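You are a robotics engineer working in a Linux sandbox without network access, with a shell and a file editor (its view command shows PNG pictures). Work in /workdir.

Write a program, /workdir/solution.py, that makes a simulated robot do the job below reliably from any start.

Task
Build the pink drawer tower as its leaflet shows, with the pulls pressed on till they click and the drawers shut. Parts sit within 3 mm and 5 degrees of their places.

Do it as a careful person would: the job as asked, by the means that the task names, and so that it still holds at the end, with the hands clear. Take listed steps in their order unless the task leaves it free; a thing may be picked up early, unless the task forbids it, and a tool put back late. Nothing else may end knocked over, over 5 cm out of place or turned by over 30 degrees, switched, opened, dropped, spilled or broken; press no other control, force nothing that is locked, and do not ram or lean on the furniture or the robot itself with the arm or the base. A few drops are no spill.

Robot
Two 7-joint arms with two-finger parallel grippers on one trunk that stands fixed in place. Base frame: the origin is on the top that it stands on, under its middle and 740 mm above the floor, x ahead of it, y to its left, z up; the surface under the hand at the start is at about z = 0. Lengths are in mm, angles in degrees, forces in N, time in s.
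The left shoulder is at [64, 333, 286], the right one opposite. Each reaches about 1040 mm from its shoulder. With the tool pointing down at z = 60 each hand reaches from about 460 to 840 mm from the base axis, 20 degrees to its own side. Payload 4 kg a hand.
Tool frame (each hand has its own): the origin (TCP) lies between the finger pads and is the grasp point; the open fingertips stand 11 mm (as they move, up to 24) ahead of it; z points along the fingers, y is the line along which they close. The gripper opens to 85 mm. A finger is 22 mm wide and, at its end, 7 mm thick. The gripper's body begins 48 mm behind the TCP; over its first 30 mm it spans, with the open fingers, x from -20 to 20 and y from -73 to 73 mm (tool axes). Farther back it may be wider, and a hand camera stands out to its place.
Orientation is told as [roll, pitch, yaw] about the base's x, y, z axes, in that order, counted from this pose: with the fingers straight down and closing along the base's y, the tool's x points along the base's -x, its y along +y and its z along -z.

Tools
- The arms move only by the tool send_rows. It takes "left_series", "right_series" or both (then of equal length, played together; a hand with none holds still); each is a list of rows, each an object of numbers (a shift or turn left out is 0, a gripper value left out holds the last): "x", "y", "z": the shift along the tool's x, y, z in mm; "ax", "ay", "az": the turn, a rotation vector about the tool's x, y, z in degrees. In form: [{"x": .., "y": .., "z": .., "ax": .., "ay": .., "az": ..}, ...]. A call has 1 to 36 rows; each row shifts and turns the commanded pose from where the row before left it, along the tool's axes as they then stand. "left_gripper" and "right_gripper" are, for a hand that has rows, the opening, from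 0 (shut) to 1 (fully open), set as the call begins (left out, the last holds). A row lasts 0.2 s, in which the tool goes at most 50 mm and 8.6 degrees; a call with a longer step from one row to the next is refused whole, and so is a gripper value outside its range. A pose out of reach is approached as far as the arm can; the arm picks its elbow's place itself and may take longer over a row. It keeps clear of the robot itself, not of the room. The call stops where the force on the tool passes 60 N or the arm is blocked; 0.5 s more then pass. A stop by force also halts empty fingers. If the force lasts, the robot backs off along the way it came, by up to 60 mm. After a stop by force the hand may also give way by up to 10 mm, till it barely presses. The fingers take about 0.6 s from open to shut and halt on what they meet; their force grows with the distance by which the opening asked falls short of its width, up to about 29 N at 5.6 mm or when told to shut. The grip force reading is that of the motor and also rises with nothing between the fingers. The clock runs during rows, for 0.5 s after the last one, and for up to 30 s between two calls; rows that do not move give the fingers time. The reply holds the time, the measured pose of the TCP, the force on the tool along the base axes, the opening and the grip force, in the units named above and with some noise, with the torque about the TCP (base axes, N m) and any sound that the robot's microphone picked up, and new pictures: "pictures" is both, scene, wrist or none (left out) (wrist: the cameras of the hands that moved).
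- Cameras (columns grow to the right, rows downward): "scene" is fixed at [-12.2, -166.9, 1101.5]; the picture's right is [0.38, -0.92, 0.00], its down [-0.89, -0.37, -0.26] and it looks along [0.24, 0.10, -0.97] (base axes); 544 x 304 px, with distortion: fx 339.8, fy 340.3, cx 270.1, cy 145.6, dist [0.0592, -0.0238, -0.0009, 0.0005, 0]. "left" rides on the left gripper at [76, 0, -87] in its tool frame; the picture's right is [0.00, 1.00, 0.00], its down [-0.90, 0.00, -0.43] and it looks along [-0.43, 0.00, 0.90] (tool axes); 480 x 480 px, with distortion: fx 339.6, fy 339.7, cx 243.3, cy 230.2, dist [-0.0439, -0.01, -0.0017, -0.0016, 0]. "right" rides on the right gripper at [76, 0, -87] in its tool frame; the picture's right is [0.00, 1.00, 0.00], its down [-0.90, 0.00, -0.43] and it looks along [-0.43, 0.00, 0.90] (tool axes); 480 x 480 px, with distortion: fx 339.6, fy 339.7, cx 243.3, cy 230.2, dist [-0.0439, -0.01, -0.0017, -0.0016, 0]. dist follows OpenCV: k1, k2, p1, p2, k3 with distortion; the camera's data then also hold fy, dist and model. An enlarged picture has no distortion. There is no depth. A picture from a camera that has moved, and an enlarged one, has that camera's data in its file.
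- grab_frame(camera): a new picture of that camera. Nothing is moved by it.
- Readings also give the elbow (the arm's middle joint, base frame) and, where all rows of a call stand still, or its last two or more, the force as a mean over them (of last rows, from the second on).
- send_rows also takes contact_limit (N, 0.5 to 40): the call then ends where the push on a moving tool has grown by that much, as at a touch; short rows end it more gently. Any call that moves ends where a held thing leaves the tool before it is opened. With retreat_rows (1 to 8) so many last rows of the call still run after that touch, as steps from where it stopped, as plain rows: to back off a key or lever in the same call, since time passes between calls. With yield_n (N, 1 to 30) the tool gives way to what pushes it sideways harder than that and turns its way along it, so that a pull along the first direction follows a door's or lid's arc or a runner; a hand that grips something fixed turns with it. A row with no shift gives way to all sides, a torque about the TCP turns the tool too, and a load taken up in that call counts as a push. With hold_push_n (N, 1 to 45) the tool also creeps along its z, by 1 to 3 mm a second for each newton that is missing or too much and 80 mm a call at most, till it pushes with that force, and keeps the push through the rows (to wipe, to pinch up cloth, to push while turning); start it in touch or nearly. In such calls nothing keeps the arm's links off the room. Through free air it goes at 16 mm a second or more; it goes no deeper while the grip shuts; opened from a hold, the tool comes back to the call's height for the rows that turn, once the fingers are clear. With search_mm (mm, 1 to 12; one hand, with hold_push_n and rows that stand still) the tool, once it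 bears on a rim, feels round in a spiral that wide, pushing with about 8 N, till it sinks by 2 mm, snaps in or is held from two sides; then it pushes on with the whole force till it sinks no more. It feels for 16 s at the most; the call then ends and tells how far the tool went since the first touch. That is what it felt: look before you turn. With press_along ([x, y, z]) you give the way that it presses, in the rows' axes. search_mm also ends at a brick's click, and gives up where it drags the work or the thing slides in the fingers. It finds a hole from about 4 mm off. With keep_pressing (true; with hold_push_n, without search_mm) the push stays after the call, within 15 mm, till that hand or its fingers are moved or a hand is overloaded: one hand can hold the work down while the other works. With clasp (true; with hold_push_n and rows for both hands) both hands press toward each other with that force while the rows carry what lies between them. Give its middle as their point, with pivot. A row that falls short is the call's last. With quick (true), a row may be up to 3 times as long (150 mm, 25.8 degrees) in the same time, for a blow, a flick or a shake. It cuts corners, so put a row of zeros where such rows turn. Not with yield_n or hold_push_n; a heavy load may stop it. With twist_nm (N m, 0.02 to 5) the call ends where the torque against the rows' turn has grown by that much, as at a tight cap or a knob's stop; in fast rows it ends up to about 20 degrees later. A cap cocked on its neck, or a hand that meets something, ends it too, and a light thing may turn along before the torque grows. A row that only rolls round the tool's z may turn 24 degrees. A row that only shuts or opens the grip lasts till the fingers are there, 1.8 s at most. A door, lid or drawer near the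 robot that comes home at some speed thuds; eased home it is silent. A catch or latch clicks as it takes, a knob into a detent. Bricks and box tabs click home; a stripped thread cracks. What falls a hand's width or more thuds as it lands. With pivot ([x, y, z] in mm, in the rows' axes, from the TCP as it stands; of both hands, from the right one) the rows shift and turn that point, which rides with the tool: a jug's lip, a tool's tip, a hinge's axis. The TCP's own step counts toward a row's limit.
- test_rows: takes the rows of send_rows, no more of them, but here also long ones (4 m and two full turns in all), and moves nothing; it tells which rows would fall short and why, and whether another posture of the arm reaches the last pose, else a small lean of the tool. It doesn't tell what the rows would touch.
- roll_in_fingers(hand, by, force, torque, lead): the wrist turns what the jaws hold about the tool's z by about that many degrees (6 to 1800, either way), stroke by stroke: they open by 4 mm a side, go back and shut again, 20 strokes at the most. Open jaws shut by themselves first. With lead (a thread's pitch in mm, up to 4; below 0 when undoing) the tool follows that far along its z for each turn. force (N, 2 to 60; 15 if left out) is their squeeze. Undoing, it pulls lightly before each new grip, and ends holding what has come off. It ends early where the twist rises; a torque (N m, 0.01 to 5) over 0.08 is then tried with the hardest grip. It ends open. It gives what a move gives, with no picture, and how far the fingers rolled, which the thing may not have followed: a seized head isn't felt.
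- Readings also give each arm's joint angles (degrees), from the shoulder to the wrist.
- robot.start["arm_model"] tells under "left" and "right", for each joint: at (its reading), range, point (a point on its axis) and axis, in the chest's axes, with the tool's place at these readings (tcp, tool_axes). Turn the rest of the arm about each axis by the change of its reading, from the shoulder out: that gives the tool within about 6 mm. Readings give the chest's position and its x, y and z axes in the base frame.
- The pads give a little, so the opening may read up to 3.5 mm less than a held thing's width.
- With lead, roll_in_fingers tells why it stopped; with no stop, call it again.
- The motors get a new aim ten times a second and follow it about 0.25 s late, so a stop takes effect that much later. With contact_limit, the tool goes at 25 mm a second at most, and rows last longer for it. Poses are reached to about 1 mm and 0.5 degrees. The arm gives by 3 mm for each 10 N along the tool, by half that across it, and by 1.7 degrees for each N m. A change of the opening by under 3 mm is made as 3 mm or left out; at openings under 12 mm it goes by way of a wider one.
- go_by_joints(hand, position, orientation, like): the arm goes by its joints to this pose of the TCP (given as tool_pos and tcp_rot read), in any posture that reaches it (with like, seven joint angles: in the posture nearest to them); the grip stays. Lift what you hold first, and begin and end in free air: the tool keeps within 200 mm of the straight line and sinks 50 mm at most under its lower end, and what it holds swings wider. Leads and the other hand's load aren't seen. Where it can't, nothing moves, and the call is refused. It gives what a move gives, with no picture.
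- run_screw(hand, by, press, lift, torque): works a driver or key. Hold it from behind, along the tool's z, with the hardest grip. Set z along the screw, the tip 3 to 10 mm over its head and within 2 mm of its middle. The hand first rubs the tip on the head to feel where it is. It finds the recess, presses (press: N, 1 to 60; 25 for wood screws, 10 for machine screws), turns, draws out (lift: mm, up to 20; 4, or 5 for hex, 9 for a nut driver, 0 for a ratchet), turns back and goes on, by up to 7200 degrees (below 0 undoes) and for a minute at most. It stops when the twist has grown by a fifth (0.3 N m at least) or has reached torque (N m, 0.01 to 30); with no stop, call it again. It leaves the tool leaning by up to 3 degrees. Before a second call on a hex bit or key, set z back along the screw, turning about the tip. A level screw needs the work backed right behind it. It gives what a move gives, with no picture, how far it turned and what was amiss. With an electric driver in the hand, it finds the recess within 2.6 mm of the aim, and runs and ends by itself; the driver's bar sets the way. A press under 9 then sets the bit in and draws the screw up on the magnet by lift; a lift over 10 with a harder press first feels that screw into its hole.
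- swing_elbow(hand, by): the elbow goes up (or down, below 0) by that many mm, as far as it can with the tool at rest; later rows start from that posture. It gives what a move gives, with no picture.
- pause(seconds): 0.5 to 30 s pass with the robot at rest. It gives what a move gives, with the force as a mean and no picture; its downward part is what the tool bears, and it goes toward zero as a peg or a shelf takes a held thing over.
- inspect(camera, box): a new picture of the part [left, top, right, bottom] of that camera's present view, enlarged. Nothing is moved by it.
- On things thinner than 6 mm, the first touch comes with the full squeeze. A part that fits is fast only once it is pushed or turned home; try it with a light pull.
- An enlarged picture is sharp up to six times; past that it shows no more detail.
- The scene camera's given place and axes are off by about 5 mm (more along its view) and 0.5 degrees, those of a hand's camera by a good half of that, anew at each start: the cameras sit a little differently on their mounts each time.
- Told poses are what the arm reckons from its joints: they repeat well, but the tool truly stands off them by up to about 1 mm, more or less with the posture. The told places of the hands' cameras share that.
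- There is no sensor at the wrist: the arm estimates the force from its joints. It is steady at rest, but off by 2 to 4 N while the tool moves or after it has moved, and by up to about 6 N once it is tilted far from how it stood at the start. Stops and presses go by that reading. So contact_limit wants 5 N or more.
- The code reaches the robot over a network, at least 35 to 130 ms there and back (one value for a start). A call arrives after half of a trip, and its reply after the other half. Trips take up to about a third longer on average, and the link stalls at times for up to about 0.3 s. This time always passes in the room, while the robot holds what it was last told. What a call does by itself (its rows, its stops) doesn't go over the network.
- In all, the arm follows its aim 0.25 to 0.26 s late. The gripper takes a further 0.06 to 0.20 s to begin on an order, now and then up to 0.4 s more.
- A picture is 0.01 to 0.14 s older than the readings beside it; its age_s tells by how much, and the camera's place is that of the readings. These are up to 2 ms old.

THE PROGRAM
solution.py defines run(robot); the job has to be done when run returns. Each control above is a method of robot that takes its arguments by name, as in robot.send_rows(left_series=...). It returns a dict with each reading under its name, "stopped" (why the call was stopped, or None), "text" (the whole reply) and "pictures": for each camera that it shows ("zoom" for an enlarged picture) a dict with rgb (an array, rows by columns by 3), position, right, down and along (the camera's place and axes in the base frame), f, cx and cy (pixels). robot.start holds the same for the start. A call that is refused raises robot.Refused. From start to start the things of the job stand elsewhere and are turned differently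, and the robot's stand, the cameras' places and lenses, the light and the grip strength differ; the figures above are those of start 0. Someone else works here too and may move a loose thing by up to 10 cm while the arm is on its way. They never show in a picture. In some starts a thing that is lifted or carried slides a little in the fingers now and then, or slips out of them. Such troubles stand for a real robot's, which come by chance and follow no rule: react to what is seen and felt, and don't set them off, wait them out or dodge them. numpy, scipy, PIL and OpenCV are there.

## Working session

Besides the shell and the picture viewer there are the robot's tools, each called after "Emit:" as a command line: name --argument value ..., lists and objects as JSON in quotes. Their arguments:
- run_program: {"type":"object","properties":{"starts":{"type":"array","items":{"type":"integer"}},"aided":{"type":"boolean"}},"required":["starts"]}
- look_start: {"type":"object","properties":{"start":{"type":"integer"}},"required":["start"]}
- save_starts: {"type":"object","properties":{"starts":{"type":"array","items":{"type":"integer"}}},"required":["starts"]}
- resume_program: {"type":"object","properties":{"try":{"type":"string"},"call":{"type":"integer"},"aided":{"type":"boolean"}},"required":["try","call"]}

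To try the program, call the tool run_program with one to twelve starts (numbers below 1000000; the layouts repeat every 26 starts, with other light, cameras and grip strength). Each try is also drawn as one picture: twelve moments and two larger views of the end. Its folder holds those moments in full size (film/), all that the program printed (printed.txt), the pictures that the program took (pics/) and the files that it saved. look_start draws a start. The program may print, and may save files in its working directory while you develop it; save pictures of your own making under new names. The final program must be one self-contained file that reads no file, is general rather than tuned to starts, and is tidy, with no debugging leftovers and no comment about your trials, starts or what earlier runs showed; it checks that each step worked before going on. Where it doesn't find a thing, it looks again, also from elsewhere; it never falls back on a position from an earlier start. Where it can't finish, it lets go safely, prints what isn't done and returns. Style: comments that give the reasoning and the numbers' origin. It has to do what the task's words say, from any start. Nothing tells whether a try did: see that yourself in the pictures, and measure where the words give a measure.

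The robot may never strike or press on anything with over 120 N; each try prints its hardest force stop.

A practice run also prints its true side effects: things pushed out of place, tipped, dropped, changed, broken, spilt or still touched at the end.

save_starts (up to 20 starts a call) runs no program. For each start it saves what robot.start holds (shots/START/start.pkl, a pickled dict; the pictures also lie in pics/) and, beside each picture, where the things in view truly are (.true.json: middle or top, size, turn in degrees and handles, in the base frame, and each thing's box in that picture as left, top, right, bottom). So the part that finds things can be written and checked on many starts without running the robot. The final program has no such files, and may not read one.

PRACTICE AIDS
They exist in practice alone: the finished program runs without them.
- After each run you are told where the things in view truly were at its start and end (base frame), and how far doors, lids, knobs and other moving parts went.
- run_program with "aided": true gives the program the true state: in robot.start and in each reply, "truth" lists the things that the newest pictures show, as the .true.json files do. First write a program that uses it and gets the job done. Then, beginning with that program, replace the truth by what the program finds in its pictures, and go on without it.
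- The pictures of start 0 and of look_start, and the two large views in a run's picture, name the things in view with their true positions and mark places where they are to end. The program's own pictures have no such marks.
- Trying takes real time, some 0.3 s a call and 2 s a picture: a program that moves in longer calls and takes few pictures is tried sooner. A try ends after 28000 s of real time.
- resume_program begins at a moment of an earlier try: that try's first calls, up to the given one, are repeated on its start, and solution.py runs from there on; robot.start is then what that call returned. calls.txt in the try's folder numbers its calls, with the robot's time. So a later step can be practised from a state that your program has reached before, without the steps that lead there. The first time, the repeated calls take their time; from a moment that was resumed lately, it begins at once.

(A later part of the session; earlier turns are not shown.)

Emit:
run_program --starts '[226,227,229,230,231,232]'

```text
start 226: the program ran to its end; ended at 1460 s after 723 calls; force stops 0; side effects: none; picture: runs/044_start226/film.png
truly, at the start (base frame, mm): tower base middle [318.0, 270.0, 9.0], turned -91.0 degrees; side wall middle [209.0, 371.0, 33.0], turned -101.0 degrees; side wall middle [217.0, 410.0, 33.0], turned -101.0 degrees; tower drawer middle [168.0, 132.0, 15.0], turned 53.0 degrees; drawer divider middle [415.0, 0.0, 17.0], turned -99.0 degrees; tower shelf middle [469.0, 358.0, 9.0], turned -96.0 degrees; side wall middle [225.0, 450.0, 33.0], turned -101.0 degrees; side wall middle [232.0, 489.0, 33.0], turned -101.0 degrees; tower drawer middle [165.0, -41.0, 15.0], turned -40.0 degrees; drawer divider middle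 [459.0, -6.0, 17.0], turned -99.0 degrees; tower shelf middle [433.0, 507.0, 9.0], turned 166.0 degrees; side wall middle [240.0, 528.0, 33.0], turned -101.0 degrees; side wall middle [247.0, 567.0, 33.0], turned -101.0 degrees; tower drawer middle [461.0, 121.0, 15.0], turned -88.0 degrees; drawer divider middle [502.0, -13.0, 17.0], turned -99.0 degrees; tower top middle [458.0, 232.0, 8.0], turned -89.0 degrees
truly, at the end (base frame, mm): tower base middle [319.0, 270.0, 9.0], turned -92.0 degrees; side wall middle [321.0, 315.0, 34.0], turned -92.0 degrees; side wall middle [317.0, 225.0, 34.0], turned -92.0 degrees; tower drawer middle [312.0, 272.0, 24.0], turned -92.0 degrees; tower shelf middle [319.0, 270.0, 52.0], turned -92.0 degrees; side wall middle [321.0, 315.0, 76.0], turned -92.0 degrees; side wall middle [317.0, 225.0, 76.0], turned -92.0 degrees; tower drawer middle [312.0, 271.0, 108.0], turned -92.0 degrees; tower shelf middle [319.0, 270.0, 94.0], turned -92.0 degrees; side wall middle [321.0, 315.0, 118.0], turned -92.0 degrees; side wall middle [317.0, 225.0, 118.0], turned -92.0 degrees; tower drawer middle [312.0, 271.0, 66.0], turned -92.0 degrees; tower top middle [319.0, 270.0, 135.0], turned -92.0 degrees; brush cup middle [341.0, 270.0, 156.0], turned -103.0 degrees; drawer pull middle [253.0, 273.0, 109.0], turned -92.0 degrees; drawer pull middle [252.0, 274.0, 25.0], turned -90.0 degrees
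Setback: the fingers met something over the shelf.
Setback: a shelf is not where it was.
The tower is built: all parts were seen in their seats, and the drawers are shut.

start 227: the program ran to its end; ended at 1449 s after 723 calls; force stops 0; side effects: none; picture: runs/044_start227/film.png
truly, at the start (base frame, mm): tower base middle [288.0, -78.0, 9.0], turned 0.0 degrees; side wall middle [257.0, 33.0, 33.0], turned -73.0 degrees; side wall middle [245.0, 72.0, 33.0], turned -73.0 degrees; tower drawer middle [261.0, -200.0, 15.0], turned -80.0 degrees; drawer divider middle [419.0, -316.0, 17.0], turned -91.0 degrees; tower shelf middle [413.0, 132.0, 9.0], turned 129.0 degrees; side wall middle [234.0, 110.0, 33.0], turned -73.0 degrees; side wall middle [222.0, 148.0, 33.0], turned -73.0 degrees; tower drawer middle [278.0, -320.0, 15.0], turned 90.0 degrees; drawer divider middle [463.0, -317.0, 17.0], turned -91.0 degrees; tower shelf middle [544.0, 295.0, 9.0], turned 157.0 degrees; side wall middle [211.0, 187.0, 33.0], turned -73.0 degrees; side wall middle [199.0, 225.0, 33.0], turned -73.0 degrees; tower drawer middle [436.0, -207.0, 15.0], turned -91.0 degrees; drawer divider middle [507.0, -318.0, 17.0], turned -91.0 degrees; tower top middle [441.0, -78.0, 8.0], turned -83.0 degrees
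truly, at the end (base frame, mm): side wall middle [244.0, -78.0, 34.0], turned -180.0 degrees; tower drawer middle [288.0, -86.0, 24.0], turned 0.0 degrees; tower shelf middle [289.0, -78.0, 52.0], turned 0.0 degrees; side wall middle [244.0, -78.0, 76.0], turned -180.0 degrees; tower drawer middle [288.0, -85.0, 108.0], turned 0.0 degrees; tower shelf middle [289.0, -78.0, 94.0], turned 0.0 degrees; side wall middle [244.0, -78.0, 118.0], turned -180.0 degrees; side wall middle [334.0, -78.0, 118.0], turned -180.0 degrees; drawer divider middle [289.0, -79.0, 110.0], turned -180.0 degrees; tower top middle [289.0, -79.0, 135.0], turned 0.0 degrees; brush cup middle [289.0, -56.0, 156.0], turned -125.0 degrees; drawer pull middle [289.0, -144.0, 109.0], turned 1.0 degrees
The tower is built: all parts were seen in their seats, and the drawers are shut.

start 229: the program ran to its end; ended at 1460 s after 739 calls; force stops 0; side effects: none; picture: runs/044_start229/film.png
truly, at the start (base frame, mm): tower base middle [296.0, -73.0, 9.0], turned 6.0 degrees; side wall middle [222.0, 79.0, 33.0], turned -114.0 degrees; side wall middle [238.0, 116.0, 33.0], turned -114.0 degrees; tower drawer middle [312.0, -194.0, 15.0], turned 87.0 degrees; drawer divider middle [411.0, -324.0, 17.0], turned -90.0 degrees; tower shelf middle [455.0, 58.0, 9.0], turned -98.0 degrees; side wall middle [254.0, 153.0, 33.0], turned -114.0 degrees; side wall middle [271.0, 189.0, 33.0], turned -114.0 degrees; tower drawer middle [289.0, -305.0, 15.0], turned -90.0 degrees; drawer divider middle [455.0, -324.0, 17.0], turned -90.0 degrees; tower shelf middle [496.0, 310.0, 9.0], turned 138.0 degrees; side wall middle [287.0, 226.0, 33.0], turned -114.0 degrees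; side wall middle [303.0, 262.0, 33.0], turned -114.0 degrees; tower drawer middle [454.0, -195.0, 15.0], turned -90.0 degrees; drawer divider middle [499.0, -324.0, 17.0], turned -90.0 degrees; tower top middle [435.0, -77.0, 8.0], turned 4.0 degrees
truly, at the end (base frame, mm): tower base middle [297.0, -72.0, 9.0], turned 6.0 degrees; side wall middle [252.0, -77.0, 34.0], turned -174.0 degrees; side wall middle [341.0, -67.0, 34.0], turned -174.0 degrees; tower drawer middle [298.0, -80.0, 24.0], turned 6.0 degrees; tower shelf middle [296.0, -72.0, 52.0], turned 6.0 degrees; side wall middle [252.0, -77.0, 76.0], turned -174.0 degrees; side wall middle [342.0, -67.0, 76.0], turned -174.0 degrees; tower drawer middle [298.0, -79.0, 108.0], turned 6.0 degrees; tower shelf middle [297.0, -72.0, 94.0], turned 6.0 degrees; side wall middle [252.0, -77.0, 118.0], turned -174.0 degrees; side wall middle [342.0, -67.0, 118.0], turned -174.0 degrees; tower drawer middle [297.0, -79.0, 66.0], turned 6.0 degrees; tower top middle [297.0, -72.0, 135.0], turned 6.0 degrees; brush cup middle [295.0, -49.0, 156.0], turned 157.0 degrees; drawer pull middle [304.0, -139.0, 25.0], turned 6.0 degrees; drawer pull middle [303.0, -138.0, 67.0], turned 6.0 degrees
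Setback: the fingers missed the pull or have it askew.
The tower is built: all parts were seen in their seats, and the drawers are shut.

start 230: the program ran to its end; ended at 1600 s after 776 calls; force stops 0; side effects: none; picture: runs/044_start230/film.png
truly, at the start (base frame, mm): tower base middle [288.0, -39.0, 9.0], turned -137.0 degrees; side wall middle [191.0, 85.0, 33.0], turned -99.0 degrees; side wall middle [197.0, 124.0, 33.0], turned -99.0 degrees; tower drawer middle [290.0, -177.0, 15.0], turned -82.0 degrees; drawer divider middle [411.0, -324.0, 17.0], turned -90.0 degrees; tower shelf middle [468.0, 108.0, 9.0], turned 96.0 degrees; side wall middle [203.0, 164.0, 33.0], turned -99.0 degrees; side wall middle [210.0, 203.0, 33.0], turned -99.0 degrees; tower drawer middle [205.0, -302.0, 15.0], turned 73.0 degrees; drawer divider middle [455.0, -324.0, 17.0], turned -90.0 degrees; tower shelf middle [414.0, 255.0, 9.0], turned -62.0 degrees; side wall middle [216.0, 243.0, 33.0], turned -99.0 degrees; side wall middle [222.0, 282.0, 33.0], turned -99.0 degrees; tower drawer middle [462.0, -168.0, 15.0], turned 8.0 degrees; drawer divider middle [499.0, -324.0, 17.0], turned -90.0 degrees; tower top middle [461.0, -27.0, 8.0], turned -81.0 degrees
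truly, at the end (base frame, mm): tower base middle [288.0, -38.0, 9.0], turned -136.0 degrees; side wall middle [321.0, -7.0, 34.0], turned 43.0 degrees; side wall middle [256.0, -69.0, 34.0], turned 44.0 degrees; tower shelf middle [288.0, -38.0, 52.0], turned -137.0 degrees; side wall middle [321.0, -7.0, 76.0], turned 43.0 degrees; side wall middle [256.0, -68.0, 76.0], turned 43.0 degrees; tower drawer middle [284.0, -32.0, 108.0], turned -137.0 degrees; tower shelf middle [289.0, -37.0, 94.0], turned -137.0 degrees; side wall middle [321.0, -6.0, 118.0], turned 43.0 degrees; side wall middle [256.0, -68.0, 118.0], turned 43.0 degrees; tower top middle [288.0, -37.0, 135.0], turned -137.0 degrees; brush cup middle [304.0, -53.0, 156.0], turned -56.0 degrees; drawer pull middle [243.0, 11.0, 25.0], turned -137.0 degrees; drawer pull middle [243.0, 11.0, 109.0], turned -137.0 degrees; drawer pull middle [243.0, 11.0, 67.0], turned -136.0 degrees
Setback: the drawer slipped out of the fingers.
Setback: the shelf slipped out of the fingers.
Setback: a cup is not where it was.
The tower is built: all parts were seen in their seats, and the drawers are shut.

start 231: the program ran to its end; ended at 1488 s after 775 calls; force stops 0; side effects: none; picture: runs/044_start231/film.png
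truly, at the start (base frame, mm): tower base middle [297.0, -29.0, 9.0], turned -167.0 degrees; side wall middle [233.0, 96.0, 33.0], turned -108.0 degrees; side wall middle [245.0, 134.0, 33.0], turned -108.0 degrees; tower drawer middle [239.0, -179.0, 15.0], turned -82.0 degrees; drawer divider middle [423.0, -341.0, 17.0], turned -87.0 degrees; tower shelf middle [460.0, 114.0, 9.0], turned -77.0 degrees; side wall middle [258.0, 172.0, 33.0], turned -108.0 degrees; side wall middle [270.0, 210.0, 33.0], turned -108.0 degrees; tower drawer middle [200.0, -296.0, 15.0], turned 97.0 degrees; drawer divider middle [467.0, -339.0, 17.0], turned -87.0 degrees; tower shelf middle [480.0, 312.0, 9.0], turned 131.0 degrees; side wall middle [282.0, 248.0, 33.0], turned -108.0 degrees; side wall middle [295.0, 286.0, 33.0], turned -108.0 degrees; tower drawer middle [451.0, -181.0, 15.0], turned -106.0 degrees; drawer divider middle [511.0, -337.0, 17.0], turned -87.0 degrees; tower top middle [473.0, -48.0, 8.0], turned -97.0 degrees
truly, at the end (base frame, mm): tower base middle [297.0, -29.0, 9.0], turned -167.0 degrees; side wall middle [341.0, -19.0, 34.0], turned 13.0 degrees; side wall middle [253.0, -39.0, 34.0], turned 13.0 degrees; tower drawer middle [296.0, -21.0, 24.0], turned -167.0 degrees; tower shelf middle [297.0, -29.0, 52.0], turned -167.0 degrees; side wall middle [341.0, -19.0, 76.0], turned 13.0 degrees; side wall middle [254.0, -39.0, 76.0], turned 13.0 degrees; tower drawer middle [296.0, -22.0, 108.0], turned -167.0 degrees; tower shelf middle [298.0, -29.0, 94.0], turned -167.0 degrees; side wall middle [341.0, -19.0, 118.0], turned 13.0 degrees; side wall middle [253.0, -39.0, 118.0], turned 13.0 degrees; tower drawer middle [295.0, -23.0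, 66.0], turned -167.0 degrees; tower top middle [297.0, -28.0, 135.0], turned -167.0 degrees; brush cup middle [303.0, -50.0, 156.0], turned 166.0 degrees; drawer pull middle [283.0, 37.0, 25.0], turned -167.0 degrees; drawer pull middle [283.0, 36.0, 109.0], turned -169.0 degrees
Setback: the fingers missed the shelf or have it askew.
Setback: a shelf is not where it was.
Setback: the fingers missed the pull or have it askew.
Setback: the drawer does not go in.
The tower is built: all parts were seen in their seats, and the drawers are shut.

start 232: the program ran to its end; ended at 1539 s after 743 calls; force stops 0; side effects: none; picture: runs/044_start232/film.png
truly, at the start (base frame, mm): tower base middle [326.0, 26.0, 9.0], turned -92.0 degrees; side wall middle [183.0, 34.0, 33.0], turned -89.0 degrees; side wall middle [183.0, 74.0, 33.0], turned -89.0 degrees; tower drawer middle [235.0, -156.0, 15.0], turned 142.0 degrees; drawer divider middle [411.0, -324.0, 17.0], turned -90.0 degrees; tower shelf middle [402.0, 166.0, 9.0], turned -96.0 degrees; side wall middle [182.0, 114.0, 33.0], turned -89.0 degrees; side wall middle [181.0, 154.0, 33.0], turned -89.0 degrees; tower drawer middle [180.0, -323.0, 15.0], turned 165.0 degrees; drawer divider middle [455.0, -324.0, 17.0], turned -90.0 degrees; tower shelf middle [483.0, 317.0, 9.0], turned -137.0 degrees; side wall middle [181.0, 194.0, 33.0], turned -89.0 degrees; side wall middle [180.0, 234.0, 33.0], turned -89.0 degrees; tower drawer middle [387.0, -178.0, 15.0], turned -76.0 degrees; drawer divider middle [499.0, -324.0, 17.0], turned -90.0 degrees; tower top middle [462.0, -50.0, 8.0], turned -96.0 degrees
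truly, at the end (base frame, mm): tower base middle [327.0, 26.0, 9.0], turned -92.0 degrees; side wall middle [329.0, 71.0, 34.0], turned 88.0 degrees; side wall middle [326.0, -19.0, 34.0], turned 88.0 degrees; tower drawer middle [320.0, 27.0, 24.0], turned -92.0 degrees; tower shelf middle [327.0, 26.0, 52.0], turned -92.0 degrees; side wall middle [329.0, 71.0, 76.0], turned 88.0 degrees; side wall middle [326.0, -19.0, 76.0], turned 88.0 degrees; tower drawer middle [321.0, 26.0, 108.0], turned -92.0 degrees; tower shelf middle [328.0, 26.0, 94.0], turned -92.0 degrees; side wall middle [329.0, 71.0, 118.0], turned 88.0 degrees; side wall middle [326.0, -19.0, 118.0], turned 88.0 degrees; tower drawer middle [320.0, 27.0, 66.0], turned -92.0 degrees; drawer divider middle [327.0, 26.0, 110.0], turned 88.0 degrees; tower top middle [328.0, 26.0, 135.0], turned -92.0 degrees; brush cup middle [351.0, 25.0, 156.0], turned 121.0 degrees; drawer pull middle [262.0, 28.0, 109.0], turned -91.0 degrees
The tower is built: all parts were seen in their seats, and the drawers are shut.
```

```bash
cd /workdir && ls runs/044_start231 runs/044_start231/film && python3 -c "
from PIL import Image
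im=Image.open('runs/044_start231/film.png'); print(im.size)"
```

```text
runs/044_start231:
calls.txt
film
film.png
pics
printed.txt
solution.py

runs/044_start231/film:
00_0s.png
01_35s.png
02_74s.png
03_123s.png
04_221s.png
05_349s.png
06_486s.png
07_694s.png
08_958s.png
09_1130s.png
10_1322s.png
11_1488s.png
(1280, 1000)
```

View /workdir/runs/044_start231/film.png

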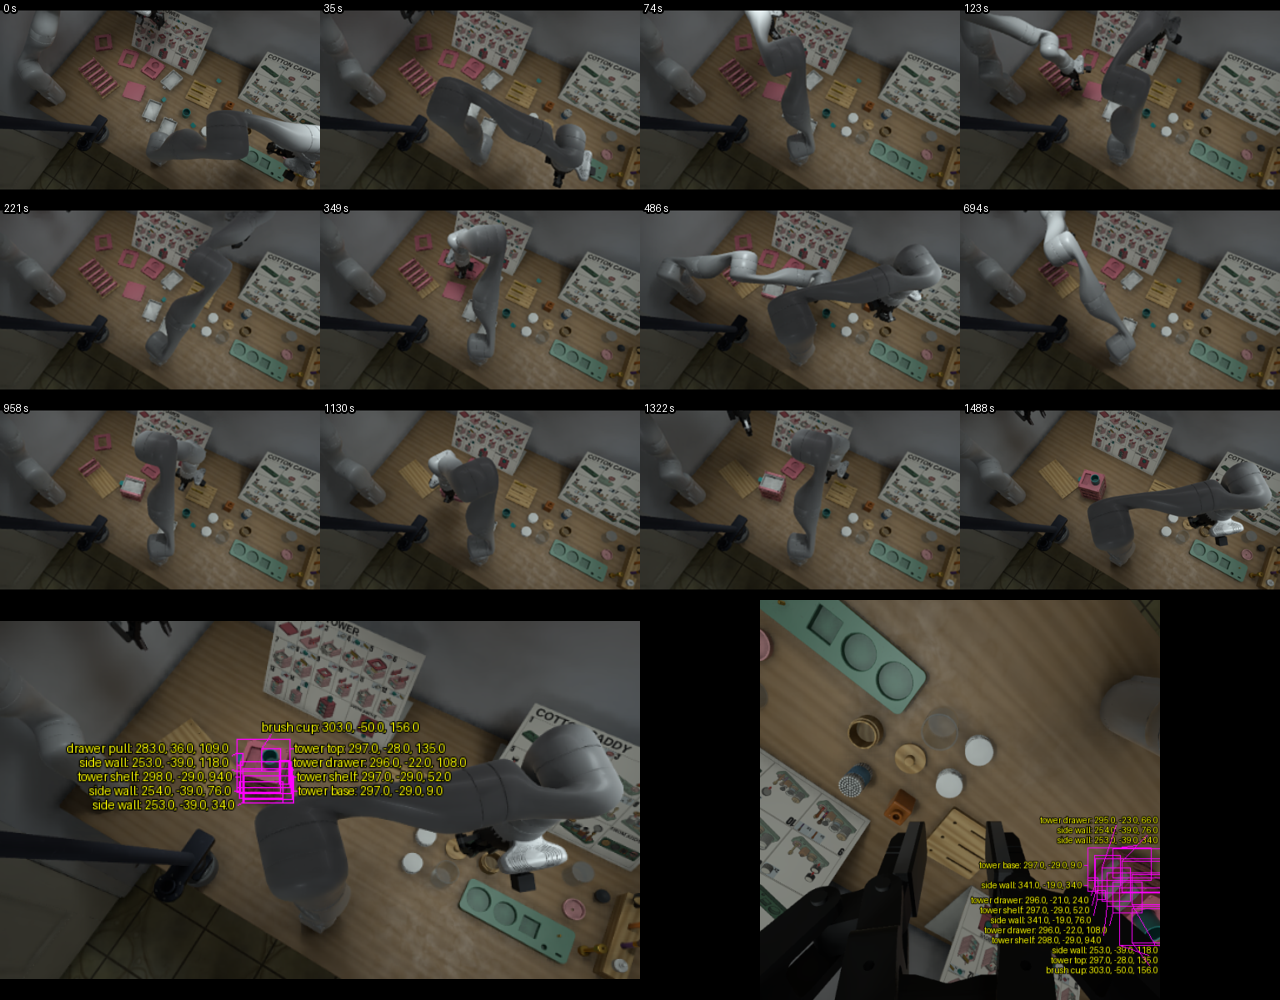

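```bash
cd /workdir && sed -n 30,420p solution.py
```

```text
def shift(x=0.0, y=0.0, z=0.0):
    T = np.eye(4)
    T[:3, 3] = x, y, z
    return T


def turn(axis, degrees=1.0):
    T = np.eye(4)
    T[:3, :3] = Rotation.from_rotvec(np.asarray(axis, float) * degrees, degrees=True).as_matrix()
    return T


def flat(x, y, z=0.0, yaw=0.0):
    """The pose of something that stands level."""
    return shift(x, y, z) @ turn(Z, yaw)


def inv(T):
    out = np.eye(4)
    out[:3, :3] = T[:3, :3].T
    out[:3, 3] = -T[:3, :3].T @ T[:3, 3]
    return out


def apply(T, points):
    return np.asarray(points, float) @ T[:3, :3].T + T[:3, 3]


def rotvec(T):
    return Rotation.from_matrix(T[:3, :3]).as_rotvec(degrees=True)


def nudge(six):
    """A small motion from a shift and a rotation vector."""
    return shift(*six[:3]) @ turn(six[3:])


def six_of(T):
    return np.r_[T[:3, 3], rotvec(T)]


def tidy(T):
    """The same pose without the rounding errors of a long product."""
    return nudge(six_of(T))


def yaw_of(T):
    return np.degrees(np.arctan2(T[1, 0] - T[0, 1], T[0, 0] + T[1, 1]))


def wrap(degrees, period=360.0):
    return (degrees + period / 2) % period - period / 2


def norm(v):
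    return np.sqrt(dot(v, v))


def unit(v):
    v = np.asarray(v, float)
    return v / np.maximum(norm(v), 1e-9)[..., None]


def dot(a, b):
    return np.einsum('...k,...k->...', a, b)


def skin(boxes, spacing):
    """Points on the faces of boxes."""
    out = []
    for low, high in boxes:
        ticks = [np.linspace(a, b, int(np.ceil((b - a) / spacing)) + 1) for a, b in zip(low, high)]
        grid = np.stack(np.meshgrid(*ticks), -1).reshape(-1, 3)
        out.append(grid[((grid == low) | (grid == high)).any(1)])
    return np.vstack(out)


def box_distance(points, boxes):
    """From each point to the nearest of the boxes; below zero inside."""
    out = abs(points[:, None] - boxes.mean(1)) - (boxes[:, 1] - boxes[:, 0]) / 2
    return (norm(np.maximum(out, 0)) + np.minimum(out.max(-1), 0)).min(1)


def corners(boxes):
    """The eight corners of a box, or of each of many."""
    return np.where(np.array(list(itertools.product((0, 1), repeat=3)), bool), boxes[..., 1:, :], boxes[..., :1, :])


# ------------------------------------------------------------------ the kit
# Each part has its origin under its middle, x across the tower and y towards its back.
# The sizes were measured on enlarged pictures of the parts.

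PEG_X, PEG_Y = 45.0, 50.0  # where the pegs and holes of the plates are
CORNERS = [(sx * PEG_X, sy * PEG_Y) for sx in (-1, 1) for sy in (-1, 1)]


def circle(x, y, r, n=24):
    a = np.arange(n) * 2 * np.pi / n
    return np.c_[x + r * np.cos(a), y + r * np.sin(a)]


def column(r, height, count):
    """Boxes that fill an upright cylinder."""
    angles = (np.arange(count) + 0.5) * np.pi / 2 / count
    return np.array([[[-x, -y, 0], [x, y, height]] for x, y in r * np.c_[np.cos(angles), np.sin(angles)]])


def oblong(x0, x1, y0, y1, radii=(0, 0, 0, 0)):
    """Counter-clockwise outline from the corner (x1, y1) on, each corner with its own radius."""
    out = []
    for k, ((sx, sy), r) in enumerate(zip(((1, 1), (-1, 1), (-1, -1), (1, -1)), np.broadcast_to(radii, 4))):
        a = np.radians(90 * k + np.linspace(0, 90, 7 if r else 1))
        out.append(np.c_[(x1 if sx > 0 else x0) - sx * r + r * np.cos(a), (y1 if sy > 0 else y0) - sy * r + r * np.sin(a)])
    return np.vstack(out)


class Shape:
    """A part as points on its edges, which are looked for in pictures, and as boxes,
    which hide edges and which the gripper has to clear."""

    def __init__(self, colour, spacing=2.5):
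        self.colour, self.spacing = colour, spacing
        self.boxes, self.core = np.zeros((0, 2, 3)), None  # the core is the middle of its main body
        self.edges = np.zeros((0, 15))  # point, tangent, the two faces' normals, bevel, smooth, length

    def bounds(self):
        return np.array([self.boxes[:, 0].min(0), self.boxes[:, 1].max(0)])

    def hull(self):
        """The outermost points in 150 directions; their mean is the point that shows in the middle of every outline."""
        directions = unit(np.random.default_rng(0).normal(size=(75, 3)))
        return self.edges[(self.edges[:, :3] @ np.r_[directions, -directions].T).argmax(0), :3]

    @property
    def middle(self):
        return self.bounds.mean(0)

    @property
    def radius(self):
        return norm(self.bounds[1] - self.bounds[0]) / 2

    def box(self, x0, x1, y0, y1, z0, z1):
        self.boxes = np.r_[self.boxes, [np.sort([[x0, y0, z0], [x1, y1, z1]], axis=0)]]

    def edge(self, a, b, n1, n2, bevel=0.0, smooth=False):
        a, b = np.asarray(a, float), np.asarray(b, float)
        n = max(1, int(round(norm(b - a) / self.spacing)))
        points = a + (np.arange(n)[:, None] + 0.5) / n * (b - a)
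        rest = np.r_[unit(b - a), unit(n1), unit(n2), bevel, smooth, norm(b - a) / n]
        self.edges = np.r_[self.edges, np.c_[points, np.tile(rest, (n, 1))]]

    @staticmethod
    def _sides(outline, hollow):
        ends = np.roll(outline, -1, axis=0)
        normals = unit(np.c_[ends[:, 1] - outline[:, 1], outline[:, 0] - ends[:, 0], np.zeros(len(ends))])
        return ends, -normals if hollow else normals

    def rim(self, outline, z, bevel=0.0, hollow=False, slopes=(90, 0)):
        """A level edge between two faces whose normals rise by `slopes` degrees."""
        ends, normals = self._sides(outline, hollow)
        for a, b, n in zip(outline, ends, normals):
            n1, n2 = (n * np.cos(s) + Z * np.sin(s) for s in np.radians(slopes))
            self.edge((*a, z), (*b, z), n1, n2, bevel)

    def flanks(self, outline, z0, z1, bevel=0.0):
        """Upright edges; those of a round flank show only as its outline."""
        _, normals = self._sides(outline, False)
        for a, n1, n2 in zip(outline, np.roll(normals, 1, axis=0), normals):
            smooth = n1 @ n2 > 0.7
            self.edge((*a, z0), (*a, z1), n1, n2, 0.0 if smooth else bevel, smooth)

    def prism(self, outline, z0, z1, bevel=0.0, foot=True):
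        if not len(self.edges):
            self.core = np.r_[(outline.min(0) + outline.max(0)) / 2, (z0 + z1) / 2]
        self.rim(outline, z1, bevel)
        self.flanks(outline, z0, z1, bevel)
        if foot:
            self.rim(outline, z0, bevel, slopes=(-90, 0))

    def slab(self, x0, x1, y0, y1, z0, z1, r):
        """Boxes that fill an oblong with round corners."""
        self.box(x0 + r, x1 - r, y0, y1, z0, z1)
        self.box(x0, x1, y0 + r, y1 - r, z0, z1)

    def peg(self, x, y, z0, z1):
        """A peg 6 mm thick with a chamfered end."""
        self.rim(circle(x, y, 2, 10), z1, slopes=(90, 45))
        self.rim(circle(x, y, 3, 12), z1 - 1.5, slopes=(45, 0))
        self.flanks(circle(x, y, 3), z0, z1 - 1.5)
        self.box(x - 2.4, x + 2.4, y - 2.4, y + 2.4, z0, z1 - 0.5)

    def hole(self, x, y, z, r=3.3):
        self.rim(circle(x, y, r, 14), z - 1, hollow=True, slopes=(45, 0))
        self.rim(circle(x, y, r + 1, 14), z, hollow=True, slopes=(90, 45))

    def stop(self, z):
        """The ledge at a plate's back, against which a drawer shuts."""
        self.prism(oblong(-35.8, 35.8, 53, 56), z, z + 9, 0.3, foot=False)
        self.box(-35.8, 35.8, 53, 56, z, z + 9)


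def make_plate(thickness):
    s = Shape('pink')
    s.prism(oblong(-51, 51, -56, 56, 4), 0, thickness, 0.5)
    return s


def make_base():
    s = make_plate(9)
    s.slab(-51, 51, -56, 56, 0, 9, 3)
    s.stop(9)
    for x, y in CORNERS:
        s.peg(x, y, 9, 16)
    return s


def make_shelf():
    s, (side, front, back) = make_plate(8), (24.5, -36.5, 32.5)  # its window
    s.rim(oblong(-side, side, front, back), 8, hollow=True)
    s.rim(oblong(-side, side, front, back), 0, hollow=True, slopes=(-90, 0))
    for k in (-1, 1):
        s.box(k * side, k * 51, -53, 53, 0, 8)
    s.box(-48, 48, -56, front, 0, 8)
    s.box(-48, 48, back, 56, 0, 8)
    s.stop(8)
    for x, y in CORNERS:
        s.hole(x, y, 8)
    return s


def make_top():
    s, (side, front, back), (well, r) = make_plate(16), (32.7, -44, -12), (22, 22.1)  # its tray, and its well for the cup
    s.rim(oblong(-side, side, front, back), 16, hollow=True)
    s.rim(circle(0, well, r, 48), 16, hollow=True)
    s.slab(-51, 51, -56, 56, 0, 5, 3)
    for y0, y1 in ((-56, front), (back, well - r), (well + r, 56)):
        s.box(-48, 48, y0, y1, 0, 16)
    for k in (-1, 1):
        s.box(k * side, k * 51, -53, 53, 0, 16)
        s.box(k * r, k * side, back, 53, 0, 16)
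    for x, y in CORNERS:
        s.hole(x, y, 16)
    return s


def make_wall():
    s = Shape('pink')
    s.prism(oblong(-6, 6, -56, 56), 0, 34, 0.5)
    s.box(-6, 6, -56, 56, 0, 34)
    for k in (-1, 1):
        s.peg(0, k * PEG_Y, 34, 49)
        s.edge((-6, k * 44, 34), (6, k * 44, 34), Z, Z + 0.1 * Y)  # the seam of the post under the peg
    return s


def make_drawer():
    s, x, y, thick = Shape('white'), 38, 54, 2.8
    s.prism(oblong(-x, x, -y, y, 3.6), 0, 30, 0.85)
    s.rim(oblong(thick - x, x - thick, thick - y, y - thick, 3.6 - thick), 30, 0.3, hollow=True)
    s.slab(-x, x, -y, y, 0, 4, 2)
    for k in (-1, 1):
        s.box(k * x, k * (x - thick), 2 - y, y - 2, 0, 30)
        s.box(2 - x, x - 2, k * y, k * (y - thick), 0, 30)
    s.prism(oblong(-9, 9, -65, 1 - y), 0, 14, 0.5)  # the lug for the pull
    s.box(-9, 9, -65, -y, 0, 14)
    s.hole(0, -60, 14, 2.6)
    return s


def make_divider():
    s = Shape('yellow')
    s.prism(oblong(-34.5, 34.5, -1.3, 1.3), 0.7, 25, 0.2)
    s.box(-34.5, 34.5, -1.3, 1.3, 0, 25)
    return s


def make_pull():
    """The origin is where the stem leaves the underside."""
    s, x, front, back, height, r = Shape('teal', 1.0), 13, -15.5, 5.5, 10.5, 8.1
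    s.prism(oblong(-x, x, front, back, (0, 0, r, r)), 0, height, 0.75)
    s.box(-x, x, front + r / 2, back, 0, height)
    s.box(r / 2 - x, x - r / 2, front + 0.6, back, 0, height)
    s.flanks(circle(0, 0, 2.5), -7.8, 0)
    s.rim(circle(0, 0, 2.5, 12), -8, 0.5, slopes=(-90, 0))
    s.box(-1.7, 1.7, -1.7, 1.7, -8.5, 0)
    return s


def make_cup():
    s, r, height = Shape('teal'), 20.9, 48
    s.prism(circle(0, 0, r, 48), 0, height, 0.5)
    s.rim(circle(0, 0, r - 2.2, 48), height, 0.5, hollow=True)
    s.boxes = column(r, height - 1, 3)
    return s


def make_board():
    """The dividers' wooden board; the origin lies under the middle one of its three slots."""
    s = Shape('board')
    s.prism(oblong(-40, 100, -66, 66, 4), 0, 12, 0.5)
    s.box(-40, 100, -66, 66, 0, 12)
    return s


def make_rack():
    """The stretch of the wooden peg board on which one wall stands."""
    s = Shape('board')
    s.prism(oblong(-25, 25, -63, 63), 0, 8)
    s.box(-25, 25, -63, 63, 0, 8)
    for k in (-1, 1):
        s.peg(0, k * PEG_Y, 8, 15.5)
    return s


SHAPES = dict(board=make_board(), rack=make_rack(), base=make_base(), wall=make_wall(), drawer=make_drawer(), pull=make_pull(),
              divider=make_divider(), shelf=make_shelf(), top=make_top(), cup=make_cup())



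# ------------------------------------------------------------------ pictures

COLOURS = ['pink', 'white', 'yellow', 'teal', 'board']
WOOD = np.array([0.18, -0.27], np.float32)  # the table's log(red / green) and log(blue / green) in neutral light


def ramp(value, low, high):
    return np.clip((value - low) / (high - low), 0, 1)


def disc(radius):
    return cv2.getStructuringElement(cv2.MORPH_ELLIPSE, (2 * int(round(radius)) + 1,) * 2)


def fill(image, points, value):
    cv2.fillConvexPoly(image, cv2.convexHull(np.int32(16 * points)), float(value), shift=4)


def sample(image, uv):
    """Bilinear values of an image at an array of (column, row) places."""
    flat_uv = np.ascontiguousarray(uv, np.float32).reshape(-1, 2)
    count = len(flat_uv)
    grid = np.resize(flat_uv, (count // 1024 + 1, 1024, 2))
    values = cv2.remap(image, grid, None, cv2.INTER_LINEAR, borderMode=cv2.BORDER_REPLICATE)
    return values.reshape(-1, *image.shape[2:])[:count].reshape(uv.shape[:-1] + image.shape[2:])


class Picture:
    """A picture with its camera; `blinds` are (pose, boxes) of the robot's parts that stand in the view."""

    def __init__(self, data, mount=np.eye(4), blinds=()):
        self.told = np.eye(4)
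        axes = np.c_[data['right'], data['down'], data['along']]
        self.told[:3, :3], self.told[:3, 3] = Rotation.from_matrix(axes).as_matrix(), data['position']
        self.mount, self.blinds = mount, list(blinds)
        self.f = np.array([data['f'], data.get('fy', data['f'])])
        self.centre = np.array([data['cx'], data['cy']])
        self.dist = np.asarray(data.get('dist', np.zeros(5)), float)
        self.rgb = np.asarray(data['rgb'])
        self.size = np.array(self.rgb.shape[1::-1])
        self._cache = {}

    @property
    def pose(self):
        return self.told @ self.mount

    def halved(self):
        """The picture at half the size and with half the grain."""
        small = copy.copy(self)
        small.rgb, small._cache = cv2.resize(self.rgb, None, fx=0.5, fy=0.5, interpolation=cv2.INTER_AREA), {}
        small.f, small.centre, small.size = self.f / 2, (self.centre - 0.5) / 2, np.array(small.rgb.shape[1::-1])
        return small

    def pixel(self, local):
        """Pixels of points given in the camera's own frame."""
        xy = local[..., :2] / np.maximum(local[..., 2:], 1e-3)
        xy = np.clip(xy, -1.5, 1.5)  # the lens model folds back far outside the view
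        x, y = xy[..., 0], xy[..., 1]
        k1, k2, p1, p2, k3 = self.dist
        r2 = x * x + y * y
        radial = 1 + r2 * (k1 + r2 * (k2 + r2 * k3))
        xy = np.stack([x * radial + 2 * p1 * x * y + p2 * (r2 + 2 * x * x),
                       y * radial + p1 * (r2 + 2 * y * y) + 2 * p2 * x * y], -1)
        return xy * self.f + self.centre

    def project(self, points):
        return self.pixel(apply(inv(self.pose), points))

    def within(self, uv, margin=0.0):
        return np.all((uv >= margin) & (uv <= self.size - 1 - margin), axis=-1)
```

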